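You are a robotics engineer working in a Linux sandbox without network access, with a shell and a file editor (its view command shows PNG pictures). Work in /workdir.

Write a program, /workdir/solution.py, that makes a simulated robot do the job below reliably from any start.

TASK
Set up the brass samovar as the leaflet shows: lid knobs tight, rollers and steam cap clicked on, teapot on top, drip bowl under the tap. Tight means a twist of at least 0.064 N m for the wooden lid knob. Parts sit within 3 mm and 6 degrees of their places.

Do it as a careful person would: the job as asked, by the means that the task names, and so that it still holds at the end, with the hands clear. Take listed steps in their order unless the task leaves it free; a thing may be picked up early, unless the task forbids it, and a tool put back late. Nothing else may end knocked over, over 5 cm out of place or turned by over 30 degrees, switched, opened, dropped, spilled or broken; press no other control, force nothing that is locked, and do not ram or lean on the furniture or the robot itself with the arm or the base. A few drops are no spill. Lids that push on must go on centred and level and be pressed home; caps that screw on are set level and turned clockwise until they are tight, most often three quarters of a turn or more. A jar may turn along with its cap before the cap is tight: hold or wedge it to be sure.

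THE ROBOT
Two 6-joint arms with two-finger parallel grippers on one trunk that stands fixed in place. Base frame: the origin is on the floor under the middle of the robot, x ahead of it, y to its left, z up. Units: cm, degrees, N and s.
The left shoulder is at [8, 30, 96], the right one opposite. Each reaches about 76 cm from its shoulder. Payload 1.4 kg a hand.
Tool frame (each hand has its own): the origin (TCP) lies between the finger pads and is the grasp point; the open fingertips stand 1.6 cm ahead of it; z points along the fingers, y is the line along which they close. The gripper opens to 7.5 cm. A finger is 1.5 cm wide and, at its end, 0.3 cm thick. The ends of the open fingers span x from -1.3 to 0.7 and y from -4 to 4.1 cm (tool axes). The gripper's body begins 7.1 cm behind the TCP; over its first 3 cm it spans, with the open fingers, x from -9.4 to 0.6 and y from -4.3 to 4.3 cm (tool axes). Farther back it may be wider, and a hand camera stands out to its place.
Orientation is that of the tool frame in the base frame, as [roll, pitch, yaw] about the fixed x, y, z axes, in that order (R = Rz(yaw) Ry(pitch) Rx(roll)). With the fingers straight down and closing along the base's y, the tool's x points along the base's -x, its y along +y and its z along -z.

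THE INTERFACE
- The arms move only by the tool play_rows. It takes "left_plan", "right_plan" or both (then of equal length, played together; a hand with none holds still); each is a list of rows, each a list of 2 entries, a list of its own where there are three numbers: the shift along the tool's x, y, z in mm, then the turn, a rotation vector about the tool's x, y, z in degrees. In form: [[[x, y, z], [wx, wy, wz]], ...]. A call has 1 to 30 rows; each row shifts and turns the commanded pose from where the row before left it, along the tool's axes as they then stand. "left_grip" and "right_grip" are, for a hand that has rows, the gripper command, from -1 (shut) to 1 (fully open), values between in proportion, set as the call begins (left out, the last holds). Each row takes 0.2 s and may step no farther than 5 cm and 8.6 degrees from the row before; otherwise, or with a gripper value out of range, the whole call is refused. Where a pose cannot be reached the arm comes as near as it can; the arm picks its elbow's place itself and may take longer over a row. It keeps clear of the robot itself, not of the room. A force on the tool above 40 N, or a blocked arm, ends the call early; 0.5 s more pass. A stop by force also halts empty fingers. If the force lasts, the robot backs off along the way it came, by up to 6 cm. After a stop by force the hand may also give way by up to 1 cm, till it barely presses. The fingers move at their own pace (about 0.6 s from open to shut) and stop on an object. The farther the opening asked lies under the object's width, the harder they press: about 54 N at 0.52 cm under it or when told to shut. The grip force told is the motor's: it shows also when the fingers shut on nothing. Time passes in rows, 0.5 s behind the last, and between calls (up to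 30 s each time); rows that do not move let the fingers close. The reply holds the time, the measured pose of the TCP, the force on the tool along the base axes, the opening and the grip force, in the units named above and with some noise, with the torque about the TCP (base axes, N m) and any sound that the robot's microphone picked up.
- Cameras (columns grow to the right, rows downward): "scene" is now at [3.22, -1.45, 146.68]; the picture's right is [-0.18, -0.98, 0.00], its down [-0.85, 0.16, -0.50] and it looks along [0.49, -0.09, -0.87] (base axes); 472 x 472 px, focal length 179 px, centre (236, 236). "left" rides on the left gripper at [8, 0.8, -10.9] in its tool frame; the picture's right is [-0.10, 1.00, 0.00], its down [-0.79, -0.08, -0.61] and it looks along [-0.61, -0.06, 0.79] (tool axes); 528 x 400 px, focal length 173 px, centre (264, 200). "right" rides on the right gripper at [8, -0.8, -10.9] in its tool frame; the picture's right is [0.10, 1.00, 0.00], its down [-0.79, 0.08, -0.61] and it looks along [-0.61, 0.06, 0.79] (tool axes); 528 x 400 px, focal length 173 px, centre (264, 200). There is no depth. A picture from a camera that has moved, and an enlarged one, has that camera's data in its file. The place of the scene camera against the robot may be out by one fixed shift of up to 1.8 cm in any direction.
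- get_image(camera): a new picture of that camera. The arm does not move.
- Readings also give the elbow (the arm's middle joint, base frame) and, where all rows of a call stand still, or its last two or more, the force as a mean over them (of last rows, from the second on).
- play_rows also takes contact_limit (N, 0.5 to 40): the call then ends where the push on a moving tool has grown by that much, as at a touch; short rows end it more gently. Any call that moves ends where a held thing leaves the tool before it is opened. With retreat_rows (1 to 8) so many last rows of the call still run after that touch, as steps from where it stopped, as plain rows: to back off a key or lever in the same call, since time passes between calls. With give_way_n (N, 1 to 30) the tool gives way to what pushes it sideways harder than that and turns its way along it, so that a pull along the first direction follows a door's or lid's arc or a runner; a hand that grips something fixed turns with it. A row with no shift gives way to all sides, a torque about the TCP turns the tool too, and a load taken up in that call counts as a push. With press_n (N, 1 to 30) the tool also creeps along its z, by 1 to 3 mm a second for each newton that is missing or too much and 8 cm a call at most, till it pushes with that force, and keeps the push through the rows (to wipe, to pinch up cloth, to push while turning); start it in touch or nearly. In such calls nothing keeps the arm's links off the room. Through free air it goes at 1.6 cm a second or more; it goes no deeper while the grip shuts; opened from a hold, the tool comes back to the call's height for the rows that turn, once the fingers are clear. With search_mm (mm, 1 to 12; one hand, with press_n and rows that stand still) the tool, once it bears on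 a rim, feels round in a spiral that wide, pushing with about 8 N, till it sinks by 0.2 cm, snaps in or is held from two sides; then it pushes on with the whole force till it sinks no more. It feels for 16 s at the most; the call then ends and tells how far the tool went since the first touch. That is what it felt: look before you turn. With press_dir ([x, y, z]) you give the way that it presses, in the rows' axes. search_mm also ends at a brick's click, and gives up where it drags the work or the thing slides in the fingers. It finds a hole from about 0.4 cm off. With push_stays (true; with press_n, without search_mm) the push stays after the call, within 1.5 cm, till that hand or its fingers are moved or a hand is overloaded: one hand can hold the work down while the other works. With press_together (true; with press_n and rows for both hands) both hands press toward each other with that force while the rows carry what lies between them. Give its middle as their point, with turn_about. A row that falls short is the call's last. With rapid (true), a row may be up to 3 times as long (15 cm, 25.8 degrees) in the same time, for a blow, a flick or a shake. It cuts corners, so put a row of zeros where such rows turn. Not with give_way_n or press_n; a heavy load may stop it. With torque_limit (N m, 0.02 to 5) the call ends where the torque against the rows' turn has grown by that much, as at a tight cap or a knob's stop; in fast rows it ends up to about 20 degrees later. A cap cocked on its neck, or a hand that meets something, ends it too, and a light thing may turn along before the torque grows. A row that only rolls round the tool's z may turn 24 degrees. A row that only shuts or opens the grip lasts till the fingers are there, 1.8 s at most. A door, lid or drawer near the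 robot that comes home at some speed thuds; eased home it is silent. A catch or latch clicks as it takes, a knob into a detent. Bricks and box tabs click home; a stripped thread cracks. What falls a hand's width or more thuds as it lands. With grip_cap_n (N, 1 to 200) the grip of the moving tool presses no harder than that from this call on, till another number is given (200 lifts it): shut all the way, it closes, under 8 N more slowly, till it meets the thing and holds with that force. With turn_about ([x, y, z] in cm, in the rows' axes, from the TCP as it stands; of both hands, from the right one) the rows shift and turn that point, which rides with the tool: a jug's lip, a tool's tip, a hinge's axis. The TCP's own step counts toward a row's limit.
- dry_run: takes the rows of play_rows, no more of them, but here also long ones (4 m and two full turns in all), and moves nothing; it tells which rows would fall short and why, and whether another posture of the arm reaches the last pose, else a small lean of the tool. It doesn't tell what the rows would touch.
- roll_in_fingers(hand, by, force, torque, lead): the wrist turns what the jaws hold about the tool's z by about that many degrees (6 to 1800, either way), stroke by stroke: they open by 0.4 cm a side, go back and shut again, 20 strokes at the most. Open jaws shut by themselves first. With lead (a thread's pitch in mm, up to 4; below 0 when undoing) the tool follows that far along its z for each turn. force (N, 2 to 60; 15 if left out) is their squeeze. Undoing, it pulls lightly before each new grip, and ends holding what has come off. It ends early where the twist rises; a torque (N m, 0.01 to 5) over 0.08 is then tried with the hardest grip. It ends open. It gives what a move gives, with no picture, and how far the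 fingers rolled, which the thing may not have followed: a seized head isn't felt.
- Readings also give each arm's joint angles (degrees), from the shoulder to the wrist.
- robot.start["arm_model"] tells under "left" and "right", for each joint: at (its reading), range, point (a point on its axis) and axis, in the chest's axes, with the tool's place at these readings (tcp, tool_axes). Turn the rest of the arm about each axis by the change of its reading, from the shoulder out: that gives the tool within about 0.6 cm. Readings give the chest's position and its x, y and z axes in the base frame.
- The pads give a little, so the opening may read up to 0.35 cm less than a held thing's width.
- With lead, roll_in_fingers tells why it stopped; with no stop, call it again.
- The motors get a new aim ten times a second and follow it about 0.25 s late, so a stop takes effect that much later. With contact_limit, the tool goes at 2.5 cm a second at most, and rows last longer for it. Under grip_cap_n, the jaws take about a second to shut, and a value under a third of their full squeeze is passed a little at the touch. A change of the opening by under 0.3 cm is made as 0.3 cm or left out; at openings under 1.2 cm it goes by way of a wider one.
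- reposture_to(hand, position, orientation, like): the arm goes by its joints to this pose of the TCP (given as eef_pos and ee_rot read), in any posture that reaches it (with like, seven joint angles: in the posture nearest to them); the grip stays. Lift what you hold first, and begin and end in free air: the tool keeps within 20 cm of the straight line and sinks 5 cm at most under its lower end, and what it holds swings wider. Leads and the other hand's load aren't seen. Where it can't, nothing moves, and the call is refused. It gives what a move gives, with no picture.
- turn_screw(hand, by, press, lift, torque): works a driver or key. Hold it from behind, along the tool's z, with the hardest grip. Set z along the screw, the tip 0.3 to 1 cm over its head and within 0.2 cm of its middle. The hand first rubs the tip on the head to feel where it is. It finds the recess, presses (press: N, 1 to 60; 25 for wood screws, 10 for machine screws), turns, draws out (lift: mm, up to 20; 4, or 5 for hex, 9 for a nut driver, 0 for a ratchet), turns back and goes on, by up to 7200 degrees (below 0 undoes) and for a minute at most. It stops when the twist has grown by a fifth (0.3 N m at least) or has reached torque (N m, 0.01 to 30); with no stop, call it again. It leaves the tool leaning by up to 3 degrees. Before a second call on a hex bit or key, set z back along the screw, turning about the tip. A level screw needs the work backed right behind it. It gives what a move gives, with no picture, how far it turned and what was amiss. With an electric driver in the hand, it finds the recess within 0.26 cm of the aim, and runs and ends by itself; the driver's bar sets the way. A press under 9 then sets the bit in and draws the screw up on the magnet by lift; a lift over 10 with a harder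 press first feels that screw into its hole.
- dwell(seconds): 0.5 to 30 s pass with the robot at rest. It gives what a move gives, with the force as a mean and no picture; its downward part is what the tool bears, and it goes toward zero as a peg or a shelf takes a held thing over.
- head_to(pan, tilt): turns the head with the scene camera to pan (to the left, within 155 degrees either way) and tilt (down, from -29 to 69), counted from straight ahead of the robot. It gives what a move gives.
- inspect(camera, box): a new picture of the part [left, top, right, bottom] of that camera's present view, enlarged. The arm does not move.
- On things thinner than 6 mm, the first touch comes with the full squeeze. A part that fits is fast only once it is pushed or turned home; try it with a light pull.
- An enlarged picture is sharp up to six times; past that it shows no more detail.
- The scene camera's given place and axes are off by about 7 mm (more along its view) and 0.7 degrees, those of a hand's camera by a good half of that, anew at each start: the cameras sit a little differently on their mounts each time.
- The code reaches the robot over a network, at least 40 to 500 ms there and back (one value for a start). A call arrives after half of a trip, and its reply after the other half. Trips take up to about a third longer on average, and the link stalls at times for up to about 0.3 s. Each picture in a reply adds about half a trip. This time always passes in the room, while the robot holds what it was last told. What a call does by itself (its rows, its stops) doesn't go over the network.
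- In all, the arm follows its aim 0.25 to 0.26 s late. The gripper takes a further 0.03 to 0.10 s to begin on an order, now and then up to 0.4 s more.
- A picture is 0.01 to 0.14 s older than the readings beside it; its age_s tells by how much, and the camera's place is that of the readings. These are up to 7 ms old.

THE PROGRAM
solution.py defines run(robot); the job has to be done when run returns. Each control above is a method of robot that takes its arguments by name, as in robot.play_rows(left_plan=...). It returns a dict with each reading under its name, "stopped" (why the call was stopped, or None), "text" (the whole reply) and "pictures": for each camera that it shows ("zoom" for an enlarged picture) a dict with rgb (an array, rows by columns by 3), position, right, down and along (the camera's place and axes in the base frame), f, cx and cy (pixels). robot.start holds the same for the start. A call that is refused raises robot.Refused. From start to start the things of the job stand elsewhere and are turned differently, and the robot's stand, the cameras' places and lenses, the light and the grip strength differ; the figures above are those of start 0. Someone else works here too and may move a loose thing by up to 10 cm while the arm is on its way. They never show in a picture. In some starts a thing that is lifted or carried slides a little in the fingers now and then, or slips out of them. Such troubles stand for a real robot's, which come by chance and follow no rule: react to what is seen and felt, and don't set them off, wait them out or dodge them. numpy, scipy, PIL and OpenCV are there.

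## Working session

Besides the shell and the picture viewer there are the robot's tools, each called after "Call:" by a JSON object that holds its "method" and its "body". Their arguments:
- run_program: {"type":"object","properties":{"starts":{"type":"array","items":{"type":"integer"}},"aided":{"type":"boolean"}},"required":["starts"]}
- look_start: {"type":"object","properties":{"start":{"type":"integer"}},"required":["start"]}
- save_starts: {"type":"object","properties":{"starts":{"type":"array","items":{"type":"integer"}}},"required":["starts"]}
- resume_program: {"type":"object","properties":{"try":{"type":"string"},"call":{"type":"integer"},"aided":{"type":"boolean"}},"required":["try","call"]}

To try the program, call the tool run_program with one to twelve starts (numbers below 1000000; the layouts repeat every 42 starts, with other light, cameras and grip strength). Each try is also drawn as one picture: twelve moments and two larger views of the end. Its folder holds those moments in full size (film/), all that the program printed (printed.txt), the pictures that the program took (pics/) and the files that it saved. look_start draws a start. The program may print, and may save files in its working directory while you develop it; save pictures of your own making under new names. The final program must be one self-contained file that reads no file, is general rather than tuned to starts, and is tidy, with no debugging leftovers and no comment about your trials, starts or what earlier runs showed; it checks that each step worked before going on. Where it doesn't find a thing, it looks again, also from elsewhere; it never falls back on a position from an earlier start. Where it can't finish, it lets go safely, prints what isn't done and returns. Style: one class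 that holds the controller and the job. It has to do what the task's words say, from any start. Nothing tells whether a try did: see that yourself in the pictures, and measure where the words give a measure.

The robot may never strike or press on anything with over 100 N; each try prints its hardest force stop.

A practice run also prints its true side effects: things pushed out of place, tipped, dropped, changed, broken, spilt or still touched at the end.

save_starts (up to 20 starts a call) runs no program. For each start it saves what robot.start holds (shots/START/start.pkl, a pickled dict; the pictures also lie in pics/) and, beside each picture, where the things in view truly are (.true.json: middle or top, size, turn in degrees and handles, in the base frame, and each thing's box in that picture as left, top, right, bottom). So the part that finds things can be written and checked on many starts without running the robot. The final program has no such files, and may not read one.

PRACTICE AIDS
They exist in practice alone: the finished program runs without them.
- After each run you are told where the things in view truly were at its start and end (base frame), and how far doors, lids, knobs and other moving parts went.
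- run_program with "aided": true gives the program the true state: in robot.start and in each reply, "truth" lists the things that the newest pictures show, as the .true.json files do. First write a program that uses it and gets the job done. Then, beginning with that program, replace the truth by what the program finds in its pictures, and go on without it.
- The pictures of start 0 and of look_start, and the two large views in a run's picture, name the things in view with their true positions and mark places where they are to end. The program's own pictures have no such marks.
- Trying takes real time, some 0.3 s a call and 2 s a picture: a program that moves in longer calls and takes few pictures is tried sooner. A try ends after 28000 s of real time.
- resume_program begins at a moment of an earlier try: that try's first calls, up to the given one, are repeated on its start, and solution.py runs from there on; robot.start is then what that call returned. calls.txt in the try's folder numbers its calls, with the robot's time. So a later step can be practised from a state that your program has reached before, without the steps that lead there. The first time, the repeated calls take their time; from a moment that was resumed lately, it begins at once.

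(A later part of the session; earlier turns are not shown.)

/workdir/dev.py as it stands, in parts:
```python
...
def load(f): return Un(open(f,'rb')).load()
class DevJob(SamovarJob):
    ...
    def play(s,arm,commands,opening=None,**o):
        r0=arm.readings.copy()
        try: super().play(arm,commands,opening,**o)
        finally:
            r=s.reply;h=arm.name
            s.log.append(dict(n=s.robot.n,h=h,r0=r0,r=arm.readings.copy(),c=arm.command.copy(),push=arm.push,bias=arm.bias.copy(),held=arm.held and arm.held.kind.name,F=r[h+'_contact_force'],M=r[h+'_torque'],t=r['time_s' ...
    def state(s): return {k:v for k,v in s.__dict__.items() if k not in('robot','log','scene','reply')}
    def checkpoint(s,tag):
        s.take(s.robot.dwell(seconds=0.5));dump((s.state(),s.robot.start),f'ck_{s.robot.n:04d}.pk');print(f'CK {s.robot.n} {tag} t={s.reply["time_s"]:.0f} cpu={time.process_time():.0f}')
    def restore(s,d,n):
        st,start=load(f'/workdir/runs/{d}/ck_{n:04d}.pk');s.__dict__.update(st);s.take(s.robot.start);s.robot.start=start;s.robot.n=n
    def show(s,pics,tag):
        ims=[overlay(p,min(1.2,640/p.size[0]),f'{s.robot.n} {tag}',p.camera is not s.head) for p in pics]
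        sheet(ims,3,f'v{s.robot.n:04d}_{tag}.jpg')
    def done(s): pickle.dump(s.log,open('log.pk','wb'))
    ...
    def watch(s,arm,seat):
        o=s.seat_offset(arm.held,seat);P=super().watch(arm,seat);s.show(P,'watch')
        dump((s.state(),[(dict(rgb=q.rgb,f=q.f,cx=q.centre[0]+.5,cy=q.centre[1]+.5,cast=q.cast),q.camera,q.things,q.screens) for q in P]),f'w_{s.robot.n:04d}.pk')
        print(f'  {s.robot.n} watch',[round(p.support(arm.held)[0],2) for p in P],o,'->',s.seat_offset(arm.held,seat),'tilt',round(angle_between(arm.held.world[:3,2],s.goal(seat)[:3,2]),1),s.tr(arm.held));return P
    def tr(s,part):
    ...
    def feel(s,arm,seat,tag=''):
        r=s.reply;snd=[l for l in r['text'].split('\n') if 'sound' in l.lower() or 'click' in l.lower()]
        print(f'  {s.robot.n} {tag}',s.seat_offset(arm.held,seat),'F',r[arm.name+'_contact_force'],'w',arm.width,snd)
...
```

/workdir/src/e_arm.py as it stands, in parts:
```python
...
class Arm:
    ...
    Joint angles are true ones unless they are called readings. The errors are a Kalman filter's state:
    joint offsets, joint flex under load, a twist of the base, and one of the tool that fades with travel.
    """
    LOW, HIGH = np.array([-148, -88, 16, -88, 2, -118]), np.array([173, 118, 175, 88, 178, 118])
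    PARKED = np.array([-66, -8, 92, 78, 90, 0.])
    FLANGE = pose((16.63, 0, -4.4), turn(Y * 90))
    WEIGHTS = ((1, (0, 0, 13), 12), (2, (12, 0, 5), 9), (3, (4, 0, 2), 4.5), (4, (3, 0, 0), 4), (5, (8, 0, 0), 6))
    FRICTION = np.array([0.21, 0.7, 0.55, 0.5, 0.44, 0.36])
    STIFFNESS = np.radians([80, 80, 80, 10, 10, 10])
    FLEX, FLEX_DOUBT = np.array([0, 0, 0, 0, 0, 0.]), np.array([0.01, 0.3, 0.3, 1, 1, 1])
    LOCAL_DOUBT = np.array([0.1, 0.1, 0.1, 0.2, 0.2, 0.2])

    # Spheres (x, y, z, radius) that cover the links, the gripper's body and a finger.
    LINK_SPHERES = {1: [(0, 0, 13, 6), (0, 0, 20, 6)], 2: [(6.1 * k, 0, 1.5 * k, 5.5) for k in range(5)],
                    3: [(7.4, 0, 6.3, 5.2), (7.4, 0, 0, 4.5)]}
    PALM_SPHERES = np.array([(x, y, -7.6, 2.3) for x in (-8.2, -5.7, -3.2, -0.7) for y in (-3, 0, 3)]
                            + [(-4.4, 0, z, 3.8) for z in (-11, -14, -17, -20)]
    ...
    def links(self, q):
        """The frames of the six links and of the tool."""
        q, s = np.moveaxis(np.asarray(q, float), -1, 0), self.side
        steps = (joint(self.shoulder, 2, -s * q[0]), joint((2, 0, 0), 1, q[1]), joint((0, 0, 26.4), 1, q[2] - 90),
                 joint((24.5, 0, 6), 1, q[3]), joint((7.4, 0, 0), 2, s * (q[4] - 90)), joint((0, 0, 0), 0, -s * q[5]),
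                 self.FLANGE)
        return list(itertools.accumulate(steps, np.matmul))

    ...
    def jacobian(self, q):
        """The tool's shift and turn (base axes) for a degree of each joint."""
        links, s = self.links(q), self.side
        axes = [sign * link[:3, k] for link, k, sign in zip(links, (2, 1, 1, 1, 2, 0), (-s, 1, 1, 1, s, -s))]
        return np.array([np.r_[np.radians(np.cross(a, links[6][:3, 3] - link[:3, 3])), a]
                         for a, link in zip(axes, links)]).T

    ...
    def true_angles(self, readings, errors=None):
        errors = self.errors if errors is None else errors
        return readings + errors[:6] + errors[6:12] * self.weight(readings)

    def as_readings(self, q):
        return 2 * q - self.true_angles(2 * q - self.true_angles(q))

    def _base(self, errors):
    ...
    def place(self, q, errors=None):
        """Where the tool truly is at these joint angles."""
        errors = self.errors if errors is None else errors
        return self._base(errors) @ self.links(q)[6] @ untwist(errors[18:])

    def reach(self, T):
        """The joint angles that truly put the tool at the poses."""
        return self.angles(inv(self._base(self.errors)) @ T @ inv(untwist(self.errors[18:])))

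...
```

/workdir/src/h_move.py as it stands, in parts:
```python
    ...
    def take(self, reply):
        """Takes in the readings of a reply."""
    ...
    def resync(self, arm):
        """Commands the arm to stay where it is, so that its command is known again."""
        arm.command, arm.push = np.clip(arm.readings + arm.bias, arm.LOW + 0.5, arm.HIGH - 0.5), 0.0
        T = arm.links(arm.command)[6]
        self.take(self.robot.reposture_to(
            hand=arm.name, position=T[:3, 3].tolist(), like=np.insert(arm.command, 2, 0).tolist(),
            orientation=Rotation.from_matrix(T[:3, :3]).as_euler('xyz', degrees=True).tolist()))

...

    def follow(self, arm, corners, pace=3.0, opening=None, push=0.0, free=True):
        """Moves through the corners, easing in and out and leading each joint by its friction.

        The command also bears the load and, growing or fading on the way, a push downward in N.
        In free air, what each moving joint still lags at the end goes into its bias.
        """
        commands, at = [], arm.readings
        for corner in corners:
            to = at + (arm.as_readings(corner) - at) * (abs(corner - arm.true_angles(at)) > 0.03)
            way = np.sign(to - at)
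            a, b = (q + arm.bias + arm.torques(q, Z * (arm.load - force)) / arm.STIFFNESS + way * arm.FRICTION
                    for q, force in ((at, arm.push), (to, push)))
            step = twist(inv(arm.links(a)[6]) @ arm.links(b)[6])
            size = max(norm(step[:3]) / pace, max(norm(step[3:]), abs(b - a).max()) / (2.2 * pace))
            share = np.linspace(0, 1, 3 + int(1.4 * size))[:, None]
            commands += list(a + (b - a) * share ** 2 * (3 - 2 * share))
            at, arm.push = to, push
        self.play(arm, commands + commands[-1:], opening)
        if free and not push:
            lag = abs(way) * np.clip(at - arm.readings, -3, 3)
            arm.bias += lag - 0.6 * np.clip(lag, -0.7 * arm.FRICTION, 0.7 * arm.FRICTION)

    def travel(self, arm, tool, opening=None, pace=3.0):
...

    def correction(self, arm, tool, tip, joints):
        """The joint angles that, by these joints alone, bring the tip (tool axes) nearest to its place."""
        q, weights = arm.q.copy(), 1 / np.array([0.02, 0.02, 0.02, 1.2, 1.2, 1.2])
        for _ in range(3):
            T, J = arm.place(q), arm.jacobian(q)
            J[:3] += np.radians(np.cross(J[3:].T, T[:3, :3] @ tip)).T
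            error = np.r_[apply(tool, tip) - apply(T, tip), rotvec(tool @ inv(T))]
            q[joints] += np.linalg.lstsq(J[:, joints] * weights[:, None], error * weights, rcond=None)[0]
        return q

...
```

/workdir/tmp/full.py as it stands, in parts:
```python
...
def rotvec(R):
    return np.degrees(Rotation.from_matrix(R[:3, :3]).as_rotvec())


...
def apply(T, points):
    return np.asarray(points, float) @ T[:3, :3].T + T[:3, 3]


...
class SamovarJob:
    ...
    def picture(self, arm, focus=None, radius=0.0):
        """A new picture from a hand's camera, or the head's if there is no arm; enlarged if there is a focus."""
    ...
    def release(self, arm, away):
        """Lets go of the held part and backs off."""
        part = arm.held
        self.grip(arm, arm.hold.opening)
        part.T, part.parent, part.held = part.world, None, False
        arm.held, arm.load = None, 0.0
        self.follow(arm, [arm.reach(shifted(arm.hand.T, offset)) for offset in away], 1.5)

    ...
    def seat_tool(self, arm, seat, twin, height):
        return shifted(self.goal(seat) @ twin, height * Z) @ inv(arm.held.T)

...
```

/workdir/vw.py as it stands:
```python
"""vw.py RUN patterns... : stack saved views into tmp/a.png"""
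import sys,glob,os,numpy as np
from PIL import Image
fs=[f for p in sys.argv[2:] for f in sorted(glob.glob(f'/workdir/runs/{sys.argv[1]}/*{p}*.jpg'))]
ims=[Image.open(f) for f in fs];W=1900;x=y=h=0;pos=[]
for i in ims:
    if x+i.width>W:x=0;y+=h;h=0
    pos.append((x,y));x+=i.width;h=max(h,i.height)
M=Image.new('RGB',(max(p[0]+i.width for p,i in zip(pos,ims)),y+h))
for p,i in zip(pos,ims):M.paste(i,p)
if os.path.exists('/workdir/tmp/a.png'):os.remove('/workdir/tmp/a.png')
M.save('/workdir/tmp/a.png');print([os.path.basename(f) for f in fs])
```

View /workdir/tmp/a.png

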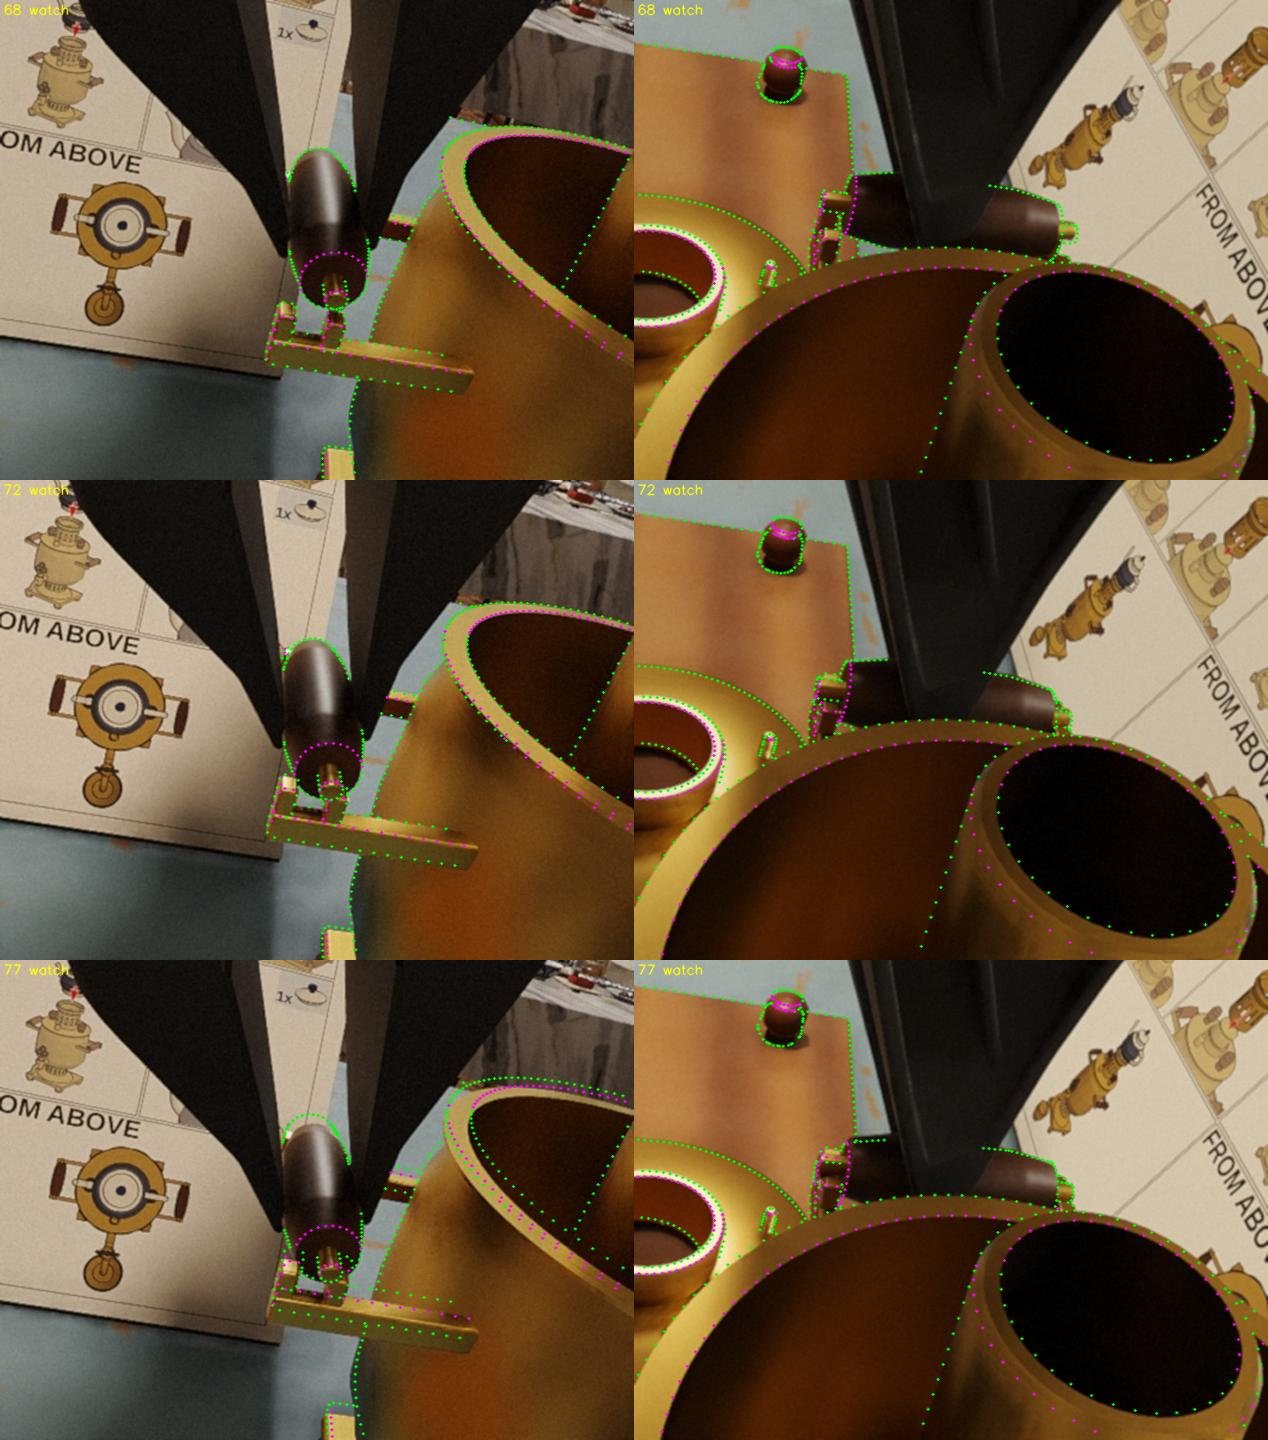

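```bash
cd /workdir && cat > lg.py <<'E'
"""lg.py RUN from to : joint log"""
import sys,pickle,numpy as np
np.set_printoptions(precision=2,suppress=True,linewidth=200,floatmode='fixed',sign=' ')
L=pickle.load(open(f'/workdir/runs/{sys.argv[1]}/log.pk','rb'));pc={}
for l in L:
    h=l['h']
    if int(sys.argv[2])<=l['n']<=int(sys.argv[3]): print(l['n'],h[0],'dr',l['r']-l['r0'],'c-r',l['c']-l['r'],'dc',l['c']-pc.get(h,l['c']),'p',round(l['push'],1))
    pc[h]=l['c']
E
python3 lg.py 012_start0 30 80
```

```text
30 l dr [ 66.62  48.39  -8.35 -42.99  -8.55  24.91] c-r [ 0.17  0.82  0.74 -0.90 -0.52  0.39] dc [ 66.75  48.84  -7.08 -44.59  -8.62  25.55] p 0.0
34 l dr [  7.36   0.02   6.38  -9.34  10.71 -18.26] c-r [ 0.33 -0.82  0.28 -0.31  0.81 -0.34] dc [  7.51  -1.62   5.92  -8.76  12.04 -18.99] p 0.0
37 l dr [-0.05  1.55  1.07 -2.56  0.50  0.23] c-r [ 0.12  0.96  0.35 -0.38  0.63  0.34] dc [-0.26  3.33  1.14 -2.62  0.32  0.91] p 0.0
38 l dr [ 0.22  0.18 -0.07  0.27 -0.16 -0.24] c-r [ 0.31  0.92 -0.72  0.40 -0.12 -0.17] dc [ 0.41  0.14 -1.14  1.06 -0.91 -0.75] p 0.0
39 l dr [ 0.08  0.23 -0.44 -0.44  0.39  0.22] c-r [ 0.25  0.76 -0.29 -0.20  0.42  0.40] dc [ 0.01  0.06 -0.01 -1.05  0.93  0.79] p 0.0
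41 l dr [-0.29  2.00  1.53 -2.28 -0.47 -0.20] c-r [ 0.04  0.83  0.47 -0.61 -0.24 -0.21] dc [-0.50  2.08  2.29 -2.68 -1.13 -0.81] p 0.0
42 l dr [ 0.18  0.09  0.04 -0.57  0.53  0.14] c-r [-0.02  0.89 -0.67 -0.31  0.11  0.38] dc [ 0.12  0.14 -1.10 -0.26  0.88  0.73] p 0.0
43 l dr [-0.07  0.07 -0.04 -0.11 -0.63 -0.07] c-r [ 0.02  0.85 -0.68  0.19 -0.46 -0.31] dc [-0.04  0.03 -0.04  0.39 -1.19 -0.76] p 0.0
44 l dr [ 0.26  0.04 -0.08  0.36  0.15 -0.02] c-r [ 0.21  0.81 -0.63  0.51  0.32 -0.29] dc [ 0.44  0.00 -0.03  0.67  0.93 -0.01] p 0.0
45 l dr [ 0.04  0.03 -0.05  0.04  0.11  0.03] c-r [ 0.17  0.79 -0.57  0.47  0.21 -0.33] dc [ 0.00  0.00  0.00  0.00  0.00  0.00] p 0.0
46 l dr [ 0.03 -3.78 -2.42  7.09 -0.13 -0.02] c-r [ 0.06 -1.41 -0.59  0.53  0.03  0.08] dc [-0.09 -5.98 -2.44  7.15 -0.31  0.39] p 0.0
48 l dr [ 19.61  12.10 -47.26  28.13  -5.29  24.93] c-r [ 0.19  1.30 -1.53  0.05 -0.62  0.25] dc [ 19.74  14.81 -48.19  27.64  -5.94  25.10] p 0.0
52 r dr [ 86.22  44.64 -40.09 -17.17 -24.38 -49.19] c-r [ 0.37  0.25  0.47 -1.33 -0.55 -0.21] dc [ 86.83  44.49 -39.28 -18.91 -24.43 -49.17] p 0.0
56 l dr [-0.30  0.04  2.12 -3.01 -0.41 -0.61] c-r [-0.26 -0.44  1.00 -1.13 -0.74 -0.75] dc [-0.71 -1.69  4.63 -4.31 -0.55 -1.61] p 0.0
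57 l dr [ 0.03 -0.38  1.80 -1.33 -0.30 -0.67] c-r [-0.02 -0.10  0.21  0.01 -0.47 -0.31] dc [ 0.26 -0.03  1.00 -0.20 -0.04 -0.23] p 0.0
58 l dr [ 0.04  0.33 -0.54  0.82  0.12  0.16] c-r [-0.03  1.09 -0.67  0.90  0.37  0.40] dc [ 0.03  1.52 -1.42  1.71  0.96  0.86] p 0.0
61 l dr [-0.01  0.24 -0.51  0.11  0.72 -0.07] c-r [ 0.01  0.17  0.40 -0.55  1.06  0.02] dc [ 0.04 -0.69  0.56 -1.33  1.41 -0.44] p 0.0
62 l dr [ 0.03 -0.12  0.16  0.26  0.94  0.04] c-r [-0.02  0.53 -0.27  0.41  0.63 -0.08] dc [-0.01  0.24 -0.51  1.22  0.51 -0.07] p 0.0
63 l dr [ 0.07  0.02 -0.03 -0.39 -0.08 -0.02] c-r [-0.06  0.39 -0.09 -0.41 -0.17 -0.02] dc [ 0.03 -0.12  0.16 -1.21 -0.89  0.04] p 0.0
64 l dr [-0.05  0.29 -0.63  0.93  0.17 -0.03] c-r [ 0.05  0.12  0.52 -0.30  0.71 -0.02] dc [ 0.07  0.02 -0.03  1.04  1.05 -0.02] p 0.0
65 l dr [ 0.02  0.10 -0.10 -1.24 -0.05  0.01] c-r [-0.01  0.30 -0.02 -0.23 -0.30 -0.06] dc [-0.05  0.29 -0.63 -1.17 -1.06 -0.03] p 0.0
66 l dr [ 0.03  0.15  0.04  0.35  0.07 -0.04] c-r [-0.02  0.26 -0.15  1.14 -0.36 -0.00] dc [ 0.02  0.10 -0.10  1.72  0.00  0.01] p 0.0
70 l dr [-0.03  0.57  0.04 -0.12  0.00 -0.00] c-r [ 0.03  1.73  0.09  1.03  0.30 -0.11] dc [ 0.03  2.04  0.28 -0.23  0.67 -0.11] p 1
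73 l dr [ 0.11 -0.12  0.15 -0.06  0.14 -0.02] c-r [-0.10  1.71  0.45  1.95  0.43 -0.23] dc [-0.03 -0.14  0.52  0.86  0.27 -0.14] p 3
74 l dr [-0.13  0.05  0.21 -0.12  0.02  0.00] c-r [ 0.14  2.72  1.12  3.46  0.93 -0.45] dc [ 0.11  1.06  0.88  1.39  0.53 -0.22] p 6
75 l dr [ 0.10  0.08 -0.04  0.22  0.07  0.05] c-r [-0.09  4.26  2.33  5.03  1.41 -0.76] dc [-0.13  1.62  1.16  1.79  0.55 -0.26] p 10
78 l dr [ 0.00 -0.01  0.39  0.05 -0.02  0.11] c-r [ 0.00  5.93  2.85  7.04  2.01 -1.08] dc [ 0.10  1.65  0.91  2.07  0.59 -0.21] p 14
79 l dr [-0.06  0.17  0.12  0.03 -0.04  0.40] c-r [ 0.07  7.29  4.05  8.80  2.57 -1.63] dc [ 0.00  1.54  1.33  1.78  0.52 -0.15] p 18
80 l dr [ 0.01  0.06  0.53 -0.11  0.11  0.20] c-r [-0.00  8.97  4.58 10.66  3.00 -1.69] dc [-0.06  1.73  1.06  1.75  0.54  0.14] p 22
```

```bash
cd /workdir && python3 - <<'E'
import re
p='src/h_move.py';s=open(p).read()
i=s.index("    def correction(")
s=s[:i]+'''    def correction(self, arm, tool, tip, leeway):
        """The turns of the wrist's joints that, with the shoulder's, bring the tip (tool axes) to its place.

        leeway tells how many degrees the tool may be off about the base's axes.
        """
        q, weights, joints = arm.q.copy(), 1 / np.r_[0.02, 0.02, 0.02, leeway], [1, 3, 4, 5]
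        for _ in range(3):
            T, J = arm.place(q), arm.jacobian(q)
            J[:3] += np.radians(np.cross(J[3:].T, T[:3, :3] @ tip)).T
            error = np.r_[apply(tool, tip) - apply(T, tip), rotvec(tool @ inv(T))]
            q[joints] += np.linalg.lstsq(J[:, joints] * weights[:, None], error * weights, rcond=None)[0]
        return (q - arm.q) * (np.arange(6) > 2)

    def settle(self, arm, tool, tip=Z, within=0.25):
        """Brings the tip (tool axes) near to its place by all joints."""
        for _ in range(4):
            if norm(apply(tool, tip) - apply(arm.hand.T, tip)) > within or norm(rotvec(tool @ inv(arm.hand.T))) > 1.3:
                self.follow(arm, [arm.reach(tool)], 1, lead=0.8)

    def aim(self, arm, tool, tip, leeway=(1.2, 1.2, 1.2), slack=1.0):
        """Trims the wrist so that the shoulder alone will lower the tip to its place; tells if it had to.

        All joints stick and slip. The fewer of them move, the straighter the last millimetres are.
        Each joint is led a little harder until it has slipped.
        """
        leads, last = np.full(6, 0.6), np.zeros(6)
        for k in range(9):
            error = self.correction(arm, tool, tip, leeway)
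            error *= abs(error) > arm.SLIP * (0.55 + 0.04 * k) * slack
            if not error.any():
                return k > 0
            leads = np.where(error * last > 0, leads + 0.2, np.where(error * last < 0, leads - 0.4, leads))
            self.follow(arm, [arm.q + error], 1, lead=leads, free=False)
            last = error
        return True

    def lower(self, arm, tool, tip, push=0.0):
        """Lowers the tip to the height of its place by the shoulder alone."""
        q = arm.q.copy()
        q[1] += (apply(tool, tip) - apply(arm.hand.T, tip))[2] / arm.jacobian(q)[2, 1]
        self.follow(arm, [q], 0.5, push=push, free=False)
'''
s=s.replace("def follow(self, arm, corners, pace=3.0, opening=None, push=0.0, free=True):","def follow(self, arm, corners, pace=3.0, opening=None, push=0.0, lead=1.0, free=True):")
s=s.replace("arm.STIFFNESS + way * arm.FRICTION\n","arm.STIFFNESS + way * lead * arm.FRICTION\n")
s=s.replace("commands, at = [], arm.readings\n","commands, at, start = [], arm.readings, arm.readings\n")
s=s.replace("""            lag = abs(way) * np.clip(at - arm.readings, -3, 3)
            arm.bias += lag - 0.6 * np.clip(lag, -0.7 * arm.FRICTION, 0.7 * arm.FRICTION)
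""","""            lag = np.clip(at - arm.readings - way * (1 - lead) * arm.FRICTION, -3, 3)
            lag *= (way != 0) & ((abs(arm.readings - start) > 0.3) | (way * lag > arm.SLIP))
            arm.bias += lag - 0.7 * np.clip(lag, -arm.FRICTION, arm.FRICTION)
""")
open(p,'w').write(s)
p='src/e_arm.py';s=open(p).read()
s=s.replace("    STIFFNESS =","    SLIP = np.array([0.16, 0.35, 0.45, 0.28, 0.22, 0.6])\n    STIFFNESS =")
open(p,'w').write(s)
E
cat > solution.py <<'E'
import sys;sys.path.insert(0,'/workdir')
from dev import *
def run(robot):
    J=DevJob(robot)
    try:
        J.restore('012_start0',69);seat=SEATS[0];arm=J.arms[0];twin=J.twin;part=arm.held;tip=apply(part.T,part.kind.lead)
        J.settle(arm,J.seat_tool(arm,seat,twin,1.7),tip);J.watch(arm,seat)
        for k in range(3):
            if not J.aim(arm,J.seat_tool(arm,seat,twin,seat.depth),tip,(10,2,.4)):break
            J.watch(arm,seat)
        J.checkpoint('aimed')
        J.lower(arm,J.seat_tool(arm,seat,twin,0),tip,1);J.feel(arm,seat);J.watch(arm,seat);J.checkpoint('lowered')
        d=(-arm.links(arm.readings)[6][2,:3]).tolist()
        for F in (10,18,26):
            r=J.robot.play_rows(left_plan=[[[0,0,0],[0,0,0]]]*10,press_n=F,press_dir=d);J.take(r);print(r['text'].split('\n')[0][:200],[ (k,r[k]) for k in r if 'sound' in k],r['time_s']);J.feel(arm,seat,F)
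        print(r['text'])
        J.resync(arm);J.watch(arm,seat)
        J.release(arm,[LIFT*Z]);J.show([J.picture(a,part.middle,5) for a in J.arms],'end');print(J.tr(part))
    except Exception: traceback.print_exc(file=sys.stdout)
    J.done()
E
python3 -c "import dv"
```

```text
(no output)
```

Call:
{"method": "resume_program", "body": {"try": "012_start0", "call": 69, "aided": true}}

```text
start 0: the program ran to its end; ended at 192 s after 54 calls; force stops 0; side effects: none; picture: runs/013_start0/film.png
truly, at the start (base frame, cm): brass charcoal samovar middle [53.0, -8.0, 84.3], turned -90.0 degrees; brass ring lid middle [50.0, 13.3, 76.2], turned 20.0 degrees; brass tap key middle [62.8, 25.3, 77.0], turned -145.0 degrees; flue cap middle [53.9, -28.4, 76.2], turned 178.0 degrees; brass crown middle [42.7, -30.0, 78.0], turned 178.0 degrees; little blue teapot middle [46.1, -52.2, 77.5], turned -25.0 degrees; little teapot lid middle [37.2, -19.4, 75.9], turned -63.0 degrees; brass drip bowl middle [53.6, -36.2, 76.5], turned 178.0 degrees; wooden lid knob middle [54.7, 30.2, 76.2], turned 116.0 degrees; wooden handle roller middle [43.7, 24.7, 75.8], turned 90.0 degrees; wooden lid knob middle [35.8, 32.0, 75.2], turned -167.0 degrees; wooden handle roller middle [53.5, 24.7, 75.8], turned 90.0 degrees; small steam cap middle [50.0, -23.1, 75.7], turned 178.0 degrees; striped cutting board middle [48.5, 19.5, 75.3], turned 0.0 degrees; dark green enamel board middle [47.9, -34.8, 74.5], turned 178.0 degrees
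truly, at the end (base frame, cm): brass charcoal samovar middle [53.8, -8.0, 84.3], turned -100.0 degrees; brass ring lid middle [50.0, 13.3, 76.2], turned 20.0 degrees; brass tap key middle [62.8, 25.3, 77.0], turned -145.0 degrees; flue cap middle [53.9, -28.4, 76.2], turned 178.0 degrees; brass crown middle [42.7, -30.0, 78.0], turned 178.0 degrees; little teapot lid middle [37.2, -19.4, 75.9], turned -63.0 degrees; brass drip bowl middle [53.6, -36.2, 76.5], turned 178.0 degrees; wooden lid knob middle [54.7, 30.2, 76.2], turned 116.0 degrees; wooden handle roller middle [43.7, 24.7, 75.8], turned 90.0 degrees; wooden lid knob middle [35.8, 32.0, 75.2], turned -167.0 degrees; wooden handle roller middle [58.6, -0.2, 89.0], turned 80.0 degrees; small steam cap middle [50.0, -23.1, 75.7], turned 178.0 degrees; striped cutting board middle [48.5, 19.5, 75.3], turned 0.0 degrees; samovar leaflet middle [76.4, 20.0, 87.3], turned -90.0 degrees; dark green enamel board middle [47.9, -34.8, 74.5], turned 178.0 degrees
  75 watch [0.62, 0.58] [-0.64 -0.08  1.17] -> [-0.63  0.06  1.12] tilt 2.9 true [-0.7  9.4 16. ] y92.0 t15 mine [-0.63  9.45 16.02]
  86 watch [0.67, 0.53] [-0.14 -0.52  1.1 ] -> [-0.16 -0.53  1.16] tilt 1.7 true [-0.2  8.8 16.1] y91.0 t18 mine [-0.15  8.87 16.06]
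  97 watch [0.67, 0.53] [-0.24 -0.67  1.22] -> [-0.21 -0.69  1.18] tilt 2.0 true [-0.3  8.7 16.1] y92.0 t18 mine [-0.2   8.71 16.08]
  108 watch [0.67, 0.52] [-0.08 -0.51  0.69] -> [-0.06 -0.53  0.7 ] tilt 1.5 true [-0.1  8.9 15.6] y91.0 t18 mine [-0.06  8.87 15.6 ]
CK 109 aimed t=174 cpu=2
  110  [-0.06 -0.53  0.63] F [0.9, 0.1, 3.3] w 1.57 []
  112 watch [0.63, 0.58] [-0.06 -0.53  0.63] -> [-0.06 -0.5   0.67] tilt 1.7 true [-0.1  8.9 15.6] y91.0 t18 mine [-0.06  8.9  15.57]
CK 113 lowered t=178 cpu=3
time_s: 180.5 [] 180.5
  114 10 [-0.05 -0.55  0.56] F [0.2, 1.4, 9.2] w 1.57 []
time_s: 183.2 [] 183.2
  115 18 [ 0.04 -0.62  0.39] F [-3.5, 3.7, 15.8] w 1.57 []
time_s: 186.0 [] 186.0
  116 26 [ 2.2  -2.09 -0.33] F [-6.6, 4.7, 17.0] w 1.6 []
time_s: 186.0
left_eef_pos: [57.43, -0.64, 89.68]
left_ee_rot: [-151.0, 32.9, -168.4]
left_contact_force: [-6.6, 4.7, 17.0]
left_mean force: [-4.84, 4.18, 16.66]
left_torque: [0.0, 0.18, -0.04]
left_grip_width: 1.6
left_finger_force: 54.5
left_joint angles: [27.3, 47.7, 0.0, 65.3, 24.5, 85.5, 32.0]
left_elbow: [25.11, 20.1, 113.8]
right_eef_pos: [53.48, -8.16, 101.56]
right_ee_rot: [-168.5, 36.9, -99.5]
right_contact_force: [-1.8, -0.9, -0.2]
right_mean force: [-1.04, -0.36, -0.12]
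right_torque: [-0.01, 0.0, -0.05]
right_grip_width: 7.5
right_finger_force: 0.0
right_joint angles: [20.6, 37.2, 0.0, 51.4, 60.5, 65.9, -49.3]
right_elbow: [22.8, -23.7, 116.99]
left joints allow a turn about the tool's z of: [100.0, -80.0]
chest position: [-0.04, 0.01, 96.0]
chest axes: [[1.0, 0.0, 0.0005], [0.0, 1.0, -0.0001], [-0.0005, 0.0001, 1.0]]
head pan, tilt: [-0.1, 56.1]
  119 watch [0.59, 0.71] [ 2.33 -2.07  0.12] -> [ 2.24 -1.82  0.18] tilt 5.5 true [ 0.2   7.96 15.2 ] y87.0 t27 mine [ 2.26  7.6  15.08]
true [-0.03  8.52 15.  ] y80.0 t45 mine [ 2.37  8.14 14.88]
```

```bash
cd /workdir && python3 lg.py 013_start0 70 110 | cut -c1-150; python3 vw.py 013_start0 v0075 v0086 v0108
```

```text
70 l dr [-0.04 -1.96  3.72 -2.80 -0.15  0.30] c-r [ 0.05 -1.07  0.73  0.61 -0.50  0.58] dc [ 0.00  0.00  0.00  0.00  0.00  0.00] p 0.0
71 l dr [ 0.11 -0.36  0.70 -0.21  0.04  0.04] c-r [ 0.14 -1.02  0.18  1.92 -0.57  0.56] dc [ 0.21 -0.32  0.15  1.10 -0.03  0.01] p 0.0
72 l dr [-0.15 -0.02 -1.07  2.20  0.04  0.03] c-r [-0.04 -1.14  0.27  0.04 -0.68  0.52] dc [-0.33 -0.14 -0.98  0.31 -0.07  0.00] p 0.0
73 l dr [ 0.15 -0.14  1.04 -1.22 -0.04  0.16] c-r [ 0.15 -1.13  0.70 -0.74 -0.71  0.36] dc [ 0.35 -0.14  1.47 -2.00 -0.06  0.00] p 0.0
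76 l dr [-0.05 -0.28  0.93 -1.42 -0.23  0.08] c-r [ 0.06  0.14 -0.58 -0.11 -0.69  0.35] dc [-0.14  0.99 -0.35 -0.78 -0.21  0.07] p 0.0
77 l dr [-0.03 -0.04  0.13 -0.57 -0.03 -0.05] c-r [ 0.04 -0.10  0.22 -0.40 -0.90  0.52] dc [-0.05 -0.28  0.93 -0.87 -0.24  0.11] p 0.0
78 l dr [-0.08 -0.16  0.31 -0.22 -0.30  0.05] c-r [ 0.09  0.02  0.04  0.61 -0.78  0.56] dc [-0.03 -0.04  0.13  0.79 -0.18  0.09] p 0.0
79 l dr [-0.04  0.03  0.13 -0.57 -0.65  0.07] c-r [ 0.05 -0.17  0.22 -0.19 -0.46  0.61] dc [-0.08 -0.16  0.31 -1.36 -0.33  0.13] p 0.0
80 l dr [ 0.00 -0.12  0.02  0.75 -0.14  0.00] c-r [ 0.01 -0.02  0.33  0.25 -0.53  0.71] dc [-0.04  0.03  0.13  1.19 -0.21  0.10] p 0.0
81 l dr [ 0.00 -0.02  0.16 -0.37  0.22  0.29] c-r [ 0.01 -0.12  0.20 -0.89  0.57  0.50] dc [ 0.00 -0.12  0.02 -1.51  1.32  0.07] p 0.0
82 l dr [ 0.09  0.01  0.21 -1.00 -0.44 -0.51] c-r [-0.08 -0.15  0.14 -0.12 -0.48 -0.22] dc [ 0.00 -0.02  0.16 -0.23 -1.49 -1.22] p 0.0
83 l dr [ 0.02 -0.14  0.35 -0.20  0.87  0.62] c-r [-0.01 -0.00  0.01  0.04  0.60  0.47] dc [ 0.09  0.01  0.21 -0.03  1.95  1.31] p 0.0
84 l dr [ 0.02 -0.01  0.11 -0.27 -0.43 -0.52] c-r [-0.01 -0.13  0.24  0.12 -0.76 -0.53] dc [ 0.02 -0.14  0.35 -0.20 -1.79 -1.52] p 0.0
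87 l dr [-0.08 -0.05  0.07 -0.03  0.12  0.18] c-r [ 0.09 -0.09  0.29 -0.13  0.48  0.35] dc [ 0.02 -0.01  0.11 -0.27  1.36  1.06] p 0.0
88 l dr [ 0.00 -0.00  0.05 -0.05  0.00  0.00] c-r [ 0.01 -0.14  0.30 -0.11  0.32  0.48] dc [-0.08 -0.05  0.07 -0.03 -0.16  0.13] p 0.0
89 l dr [ 0.00  0.00  0.00  0.00  0.00  0.00] c-r [ 0.01 -0.14  0.35 -0.15  0.41  0.55] dc [ 0.00 -0.00  0.05 -0.05  0.09  0.07] p 0.0
90 l dr [ 0.06 -0.01  0.03 -0.01  0.11  0.42] c-r [-0.05 -0.13  0.32 -0.14  0.39  0.20] dc [ 0.00  0.00  0.00  0.00  0.09  0.07] p 0.0
91 l dr [ 0.04 -0.26  0.54 -0.46  0.15 -0.23] c-r [-0.03  0.12 -0.19  0.31  0.50 -0.54] dc [ 0.06 -0.01  0.03 -0.01  0.27 -0.97] p 0.0
92 l dr [ 0.01  0.02 -0.05  0.04  0.01  0.01] c-r [-0.00 -0.16  0.41 -0.19  0.71 -0.64] dc [ 0.04 -0.26  0.54 -0.46  0.21 -0.09] p 0.0
93 l dr [ 0.00  0.00  0.00  0.00  0.00  0.00] c-r [ 0.01 -0.14  0.35 -0.15  0.83 -0.72] dc [ 0.01  0.02 -0.05  0.04  0.12 -0.08] p 0.0
94 l dr [-0.04  0.01 -0.00 -0.01 -0.02 -0.03] c-r [ 0.05 -0.15  0.35 -0.14  0.94 -0.76] dc [ 0.00  0.00  0.00  0.00  0.09 -0.07] p 0.0
95 l dr [ 0.07 -0.05 -0.01  0.06 -0.56  0.37] c-r [-0.07 -0.09  0.36 -0.21 -0.47  0.41] dc [-0.04  0.01 -0.00 -0.01 -1.97  1.54] p 0.0
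98 l dr [ 0.02 -0.05  0.17 -0.17  0.23 -0.13] c-r [-0.02 -0.09  0.19  0.02  0.74 -0.54] dc [ 0.07 -0.05 -0.01  0.06  1.44 -1.08] p 0.0
99 l dr [-0.09 -0.03  0.12 -0.09  0.01  0.01] c-r [ 0.10 -0.11  0.24  1.10  0.89 -0.64] dc [ 0.02 -0.05  0.17  0.99  0.16 -0.09] p 0.0
100 l dr [-0.06 -0.13  0.45 -0.71 -0.09 -0.05] c-r [ 0.07 -0.01 -0.10  0.56  0.80 -0.59] dc [-0.09 -0.03  0.12 -1.25 -0.18 -0.01] p 0.0
101 l dr [ 0.06 -0.27  0.55 -0.49  0.04 -0.01] c-r [-0.05  0.13 -0.19  1.81  0.66 -0.61] dc [-0.06 -0.13  0.45  0.76 -0.09 -0.03] p 0.0
102 l dr [-0.02  0.02  0.67 -0.38  0.55  0.05] c-r [ 0.03 -0.16 -0.31  1.82  0.37 -0.77] dc [ 0.06 -0.27  0.55 -0.37  0.27 -0.11] p 0.0
103 l dr [-0.02 -0.06  0.17 -0.18 -0.23 -0.47] c-r [ 0.03 -0.08  0.18  1.52 -0.78 -0.35] dc [-0.02  0.02  0.67 -0.48 -1.38 -0.05] p 0.0
104 l dr [ 0.04 -0.15  0.35 -0.30 -0.01  0.49] c-r [-0.03  0.01  0.00  1.77 -0.91  0.39] dc [-0.02 -0.06  0.17 -0.05 -0.14  1.24] p 0.0
105 l dr [ 0.09 -0.10  0.22 -0.20  0.39 -0.11] c-r [-0.08 -0.04  0.14  1.76  0.49 -0.89] dc [ 0.04 -0.15  0.35 -0.20  1.80 -1.39] p 0.0
106 l dr [-0.02 -0.11  0.20 -0.19 -0.29 -0.18] c-r [ 0.03 -0.03  0.15  1.88 -0.80 -0.83] dc [ 0.09 -0.10  0.22 -0.08 -1.59 -0.13] p 0.0
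110 l dr [ 0.03  0.06  0.02 -0.03  0.10  0.02] c-r [-0.02  1.28  0.58  0.44 -0.01 -0.14] dc [-0.02  1.38  0.45 -1.47  0.90  0.71] p 1
['v0075_watch.jpg', 'v0086_watch.jpg', 'v0108_watch.jpg']
```

View /workdir/tmp/a.png

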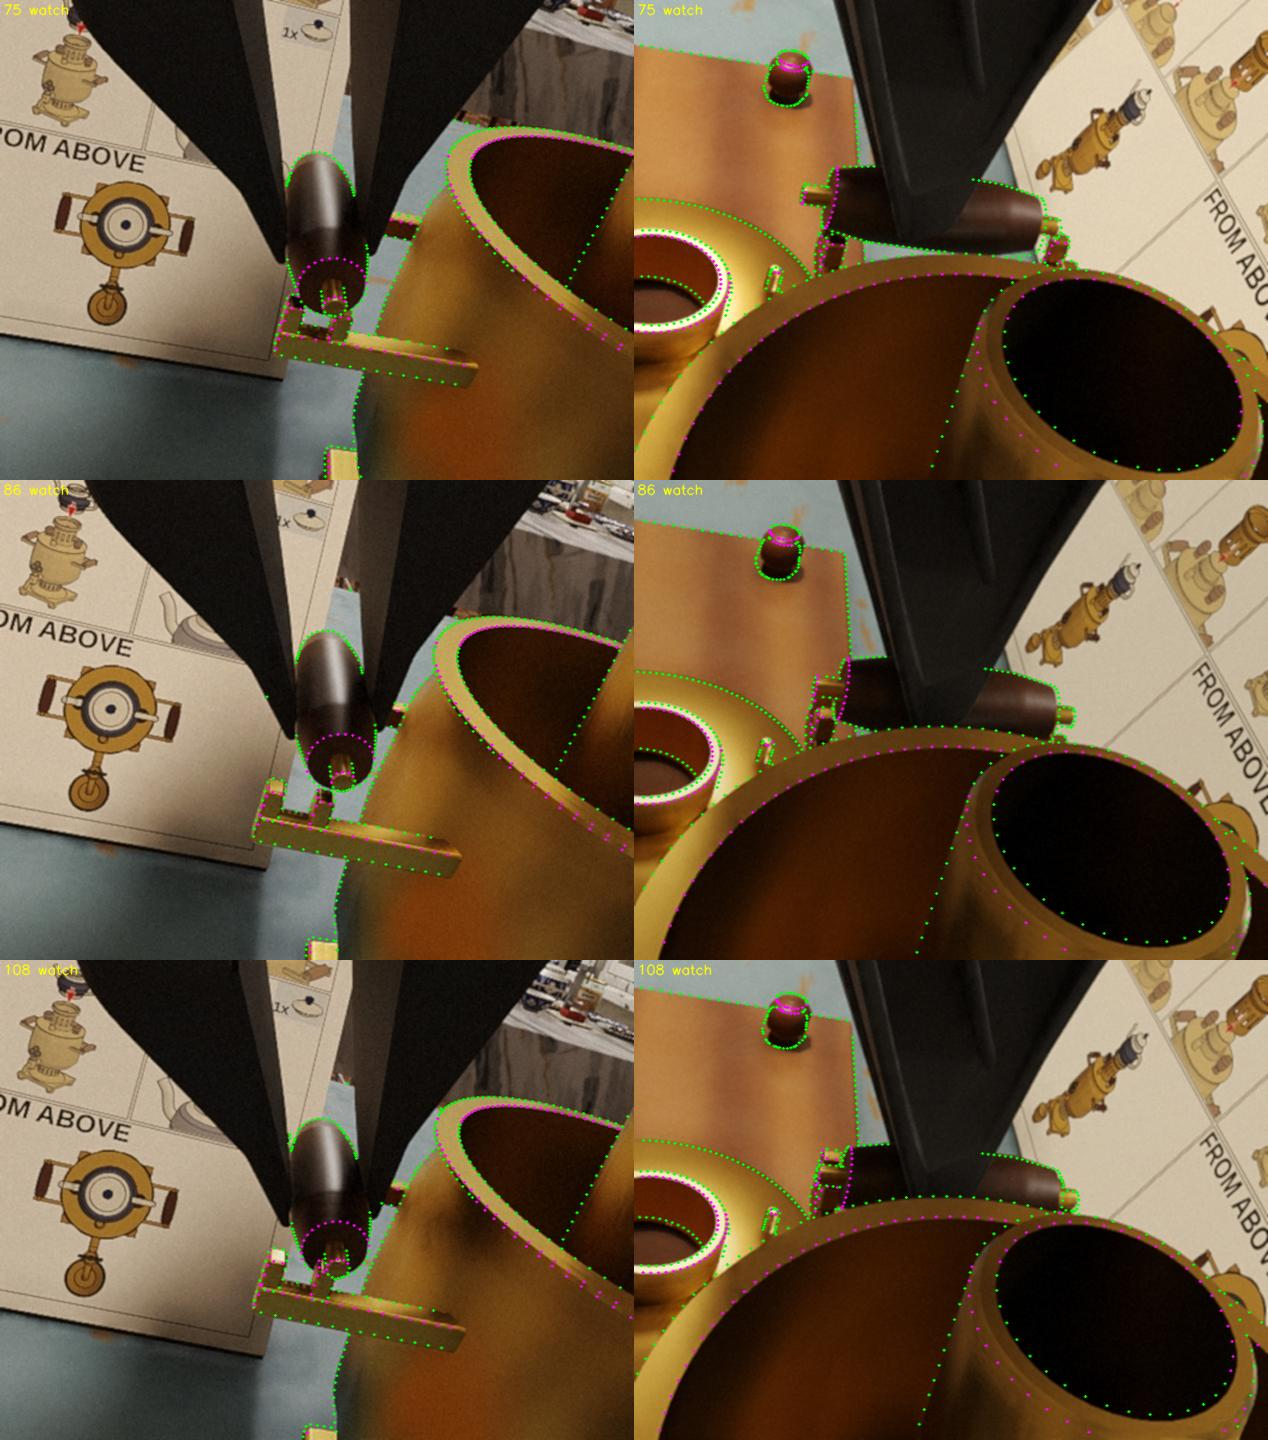

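```bash
cd /workdir && python3 - <<'E'
p='src/e_arm.py';s=open(p).read()
s=s.replace("""        return 2 * q - self.true_angles(2 * q - self.true_angles(q))
""","""        guess = 2 * q - self.true_angles(q)
        return guess + q - self.true_angles(guess)
""")
open(p,'w').write(s)
p='dev.py';s=open(p).read()
s=s.replace("t=r['time_s'],w=arm.width)","t=r['time_s'],w=arm.width,raw=np.delete(r[h+'_joint angles'],2),chest=r['chest position'])")
open(p,'w').write(s)
p='lg.py';s=open(p).read()
s=s.replace("'p',round(l['push'],1))","'raw-r',l['raw']-l['r'],'p',round(l['push'],1))")
open(p,'w').write(s)
E
cat > solution.py <<'E'
import sys;sys.path.insert(0,'/workdir')
from dev import *
def run(robot):
    J=DevJob(robot)
    try:
        J.restore('012_start0',69);seat=SEATS[0];arm=J.arms[0];twin=J.twin;part=arm.held;tip=apply(part.T,part.kind.lead)
        print(arm.errors);arm.bias[:]=0
        J.settle(arm,J.seat_tool(arm,seat,twin,1.7),tip);J.watch(arm,seat)
        for k in range(3):
            if not J.aim(arm,J.seat_tool(arm,seat,twin,seat.depth),tip,(10,2,.4)):break
            J.watch(arm,seat)
        J.checkpoint('aimed')
        J.lower(arm,J.seat_tool(arm,seat,twin,0),tip,1);J.feel(arm,seat);J.watch(arm,seat);J.checkpoint('lowered')
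        for F in (3,6,9,12,15,18):
            J.follow(arm,[arm.q],1.5,push=F,free=False);J.feel(arm,seat,F)
            if len(J.reply)!=len(robot.start):print([k for k in J.reply if k not in robot.start])
        J.follow(arm,[arm.q],1.5,push=0,free=False);J.watch(arm,seat)
        J.release(arm,[LIFT*Z]);J.show([J.picture(a,part.middle,5) for a in J.arms],'end');print(J.tr(part))
    except Exception: traceback.print_exc(file=sys.stdout)
    J.done()
E
python3 -c "import dv"
```

```text
(no output)
```

Call:
{"method": "resume_program", "body": {"try": "012_start0", "call": 69, "aided": true}}

```text
start 0: the program ran to its end; ended at 163 s after 31 calls; force stops 0; side effects: none; picture: runs/014_start0/film.png
truly, at the start (base frame, cm): brass charcoal samovar middle [53.0, -8.0, 84.3], turned -90.0 degrees; brass ring lid middle [50.0, 13.3, 76.2], turned 20.0 degrees; brass tap key middle [62.8, 25.3, 77.0], turned -145.0 degrees; flue cap middle [53.9, -28.4, 76.2], turned 178.0 degrees; brass crown middle [42.7, -30.0, 78.0], turned 178.0 degrees; little blue teapot middle [46.1, -52.2, 77.5], turned -25.0 degrees; little teapot lid middle [37.2, -19.4, 75.9], turned -63.0 degrees; brass drip bowl middle [53.6, -36.2, 76.5], turned 178.0 degrees; wooden lid knob middle [54.7, 30.2, 76.2], turned 116.0 degrees; wooden handle roller middle [43.7, 24.7, 75.8], turned 90.0 degrees; wooden lid knob middle [35.8, 32.0, 75.2], turned -167.0 degrees; wooden handle roller middle [53.5, 24.7, 75.8], turned 90.0 degrees; small steam cap middle [50.0, -23.1, 75.7], turned 178.0 degrees; striped cutting board middle [48.5, 19.5, 75.3], turned 0.0 degrees; dark green enamel board middle [47.9, -34.8, 74.5], turned 178.0 degrees
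truly, at the end (base frame, cm): brass charcoal samovar middle [53.0, -8.0, 84.3], turned -90.0 degrees; brass ring lid middle [50.0, 13.3, 76.2], turned 20.0 degrees; brass tap key middle [62.8, 25.3, 77.0], turned -145.0 degrees; flue cap middle [53.9, -28.4, 76.2], turned 178.0 degrees; brass crown middle [42.7, -30.0, 78.0], turned 178.0 degrees; little teapot lid middle [37.2, -19.4, 75.9], turned -63.0 degrees; brass drip bowl middle [53.6, -36.2, 76.5], turned 178.0 degrees; wooden lid knob middle [54.7, 30.2, 76.2], turned 116.0 degrees; wooden handle roller middle [43.7, 24.7, 75.8], turned 90.0 degrees; wooden lid knob middle [35.8, 32.0, 75.2], turned -167.0 degrees; wooden handle roller middle [56.4, 1.4, 89.0], turned 90.0 degrees; small steam cap middle [50.0, -23.1, 75.7], turned 178.0 degrees; striped cutting board middle [48.5, 19.5, 75.3], turned 0.0 degrees; samovar leaflet middle [76.4, 20.0, 87.3], turned -90.0 degrees; dark green enamel board middle [47.9, -34.8, 74.5], turned 178.0 degrees
[ 0.   -0.66 -1.46 -0.36 -0.96  2.52  0.    0.03  0.33  1.21  0.3   0.    0.69 -1.87 -0.33 -0.04 -0.27  0.17  0.12 -0.06 -0.02 -0.21 -0.12  0.08]
  75 watch [0.68, 0.63] [-0.11  0.02  1.5 ] -> [-0.11  0.09  1.46] tilt 0.1 true [-0.2  9.5 16.4] y90.0 t14 mine [-0.11  9.49 16.36]
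  82 watch [0.66, 0.6] [ 0.08 -0.    1.25] -> [ 0.07 -0.02  1.29] tilt 0.6 true [ 0.   9.4 16.2] y90.0 t15 mine [ 0.07  9.38 16.19]
CK 83 aimed t=138 cpu=1
  84  [-0.09  0.04  0.01] F [-3.3, 1.8, 0.1] w 1.57 []
  86 watch [0.54, 0.63] [-0.09  0.04  0.01] -> [-0.1   0.04  0.04] tilt 0.4 true [-0.1  9.4 15. ] y90.0 t14 mine [-0.1   9.44 14.94]
CK 87 lowered t=143 cpu=2
  88 3 [-0.11  0.09 -0.01] F [-1.4, 1.1, 3.5] w 1.57 []
["left joints allow a turn about the tool's z of"]
  89 6 [-0.1   0.11 -0.08] F [-0.9, 2.4, 4.4] w 1.57 []
["left joints allow a turn about the tool's z of"]
  90 9 [-0.13  0.19 -0.16] F [0.0, 0.2, 6.6] w 1.57 []
["left joints allow a turn about the tool's z of"]
  91 12 [-0.19  0.18 -0.3 ] F [-3.1, 1.6, 10.1] w 1.57 []
["left joints allow a turn about the tool's z of", 'heard']
  92 15 [-0.23  0.22 -0.37] F [1.3, -0.6, 15.4] w 1.57 []
["left joints allow a turn about the tool's z of"]
  93 18 [-0.29  0.29 -0.47] F [-0.2, -0.1, 17.6] w 1.57 []
["left joints allow a turn about the tool's z of"]
  96 watch [0.59, 0.63] [0.03 0.11 0.07] -> [0.01 0.01 0.05] tilt 0.3 true [-0.1  9.4 15. ] y90.0 t15 mine [ 0.01  9.41 14.95]
true [ 0.   9.4 15. ] y90.0 t15 mine [-0.01  9.42 14.93]
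```

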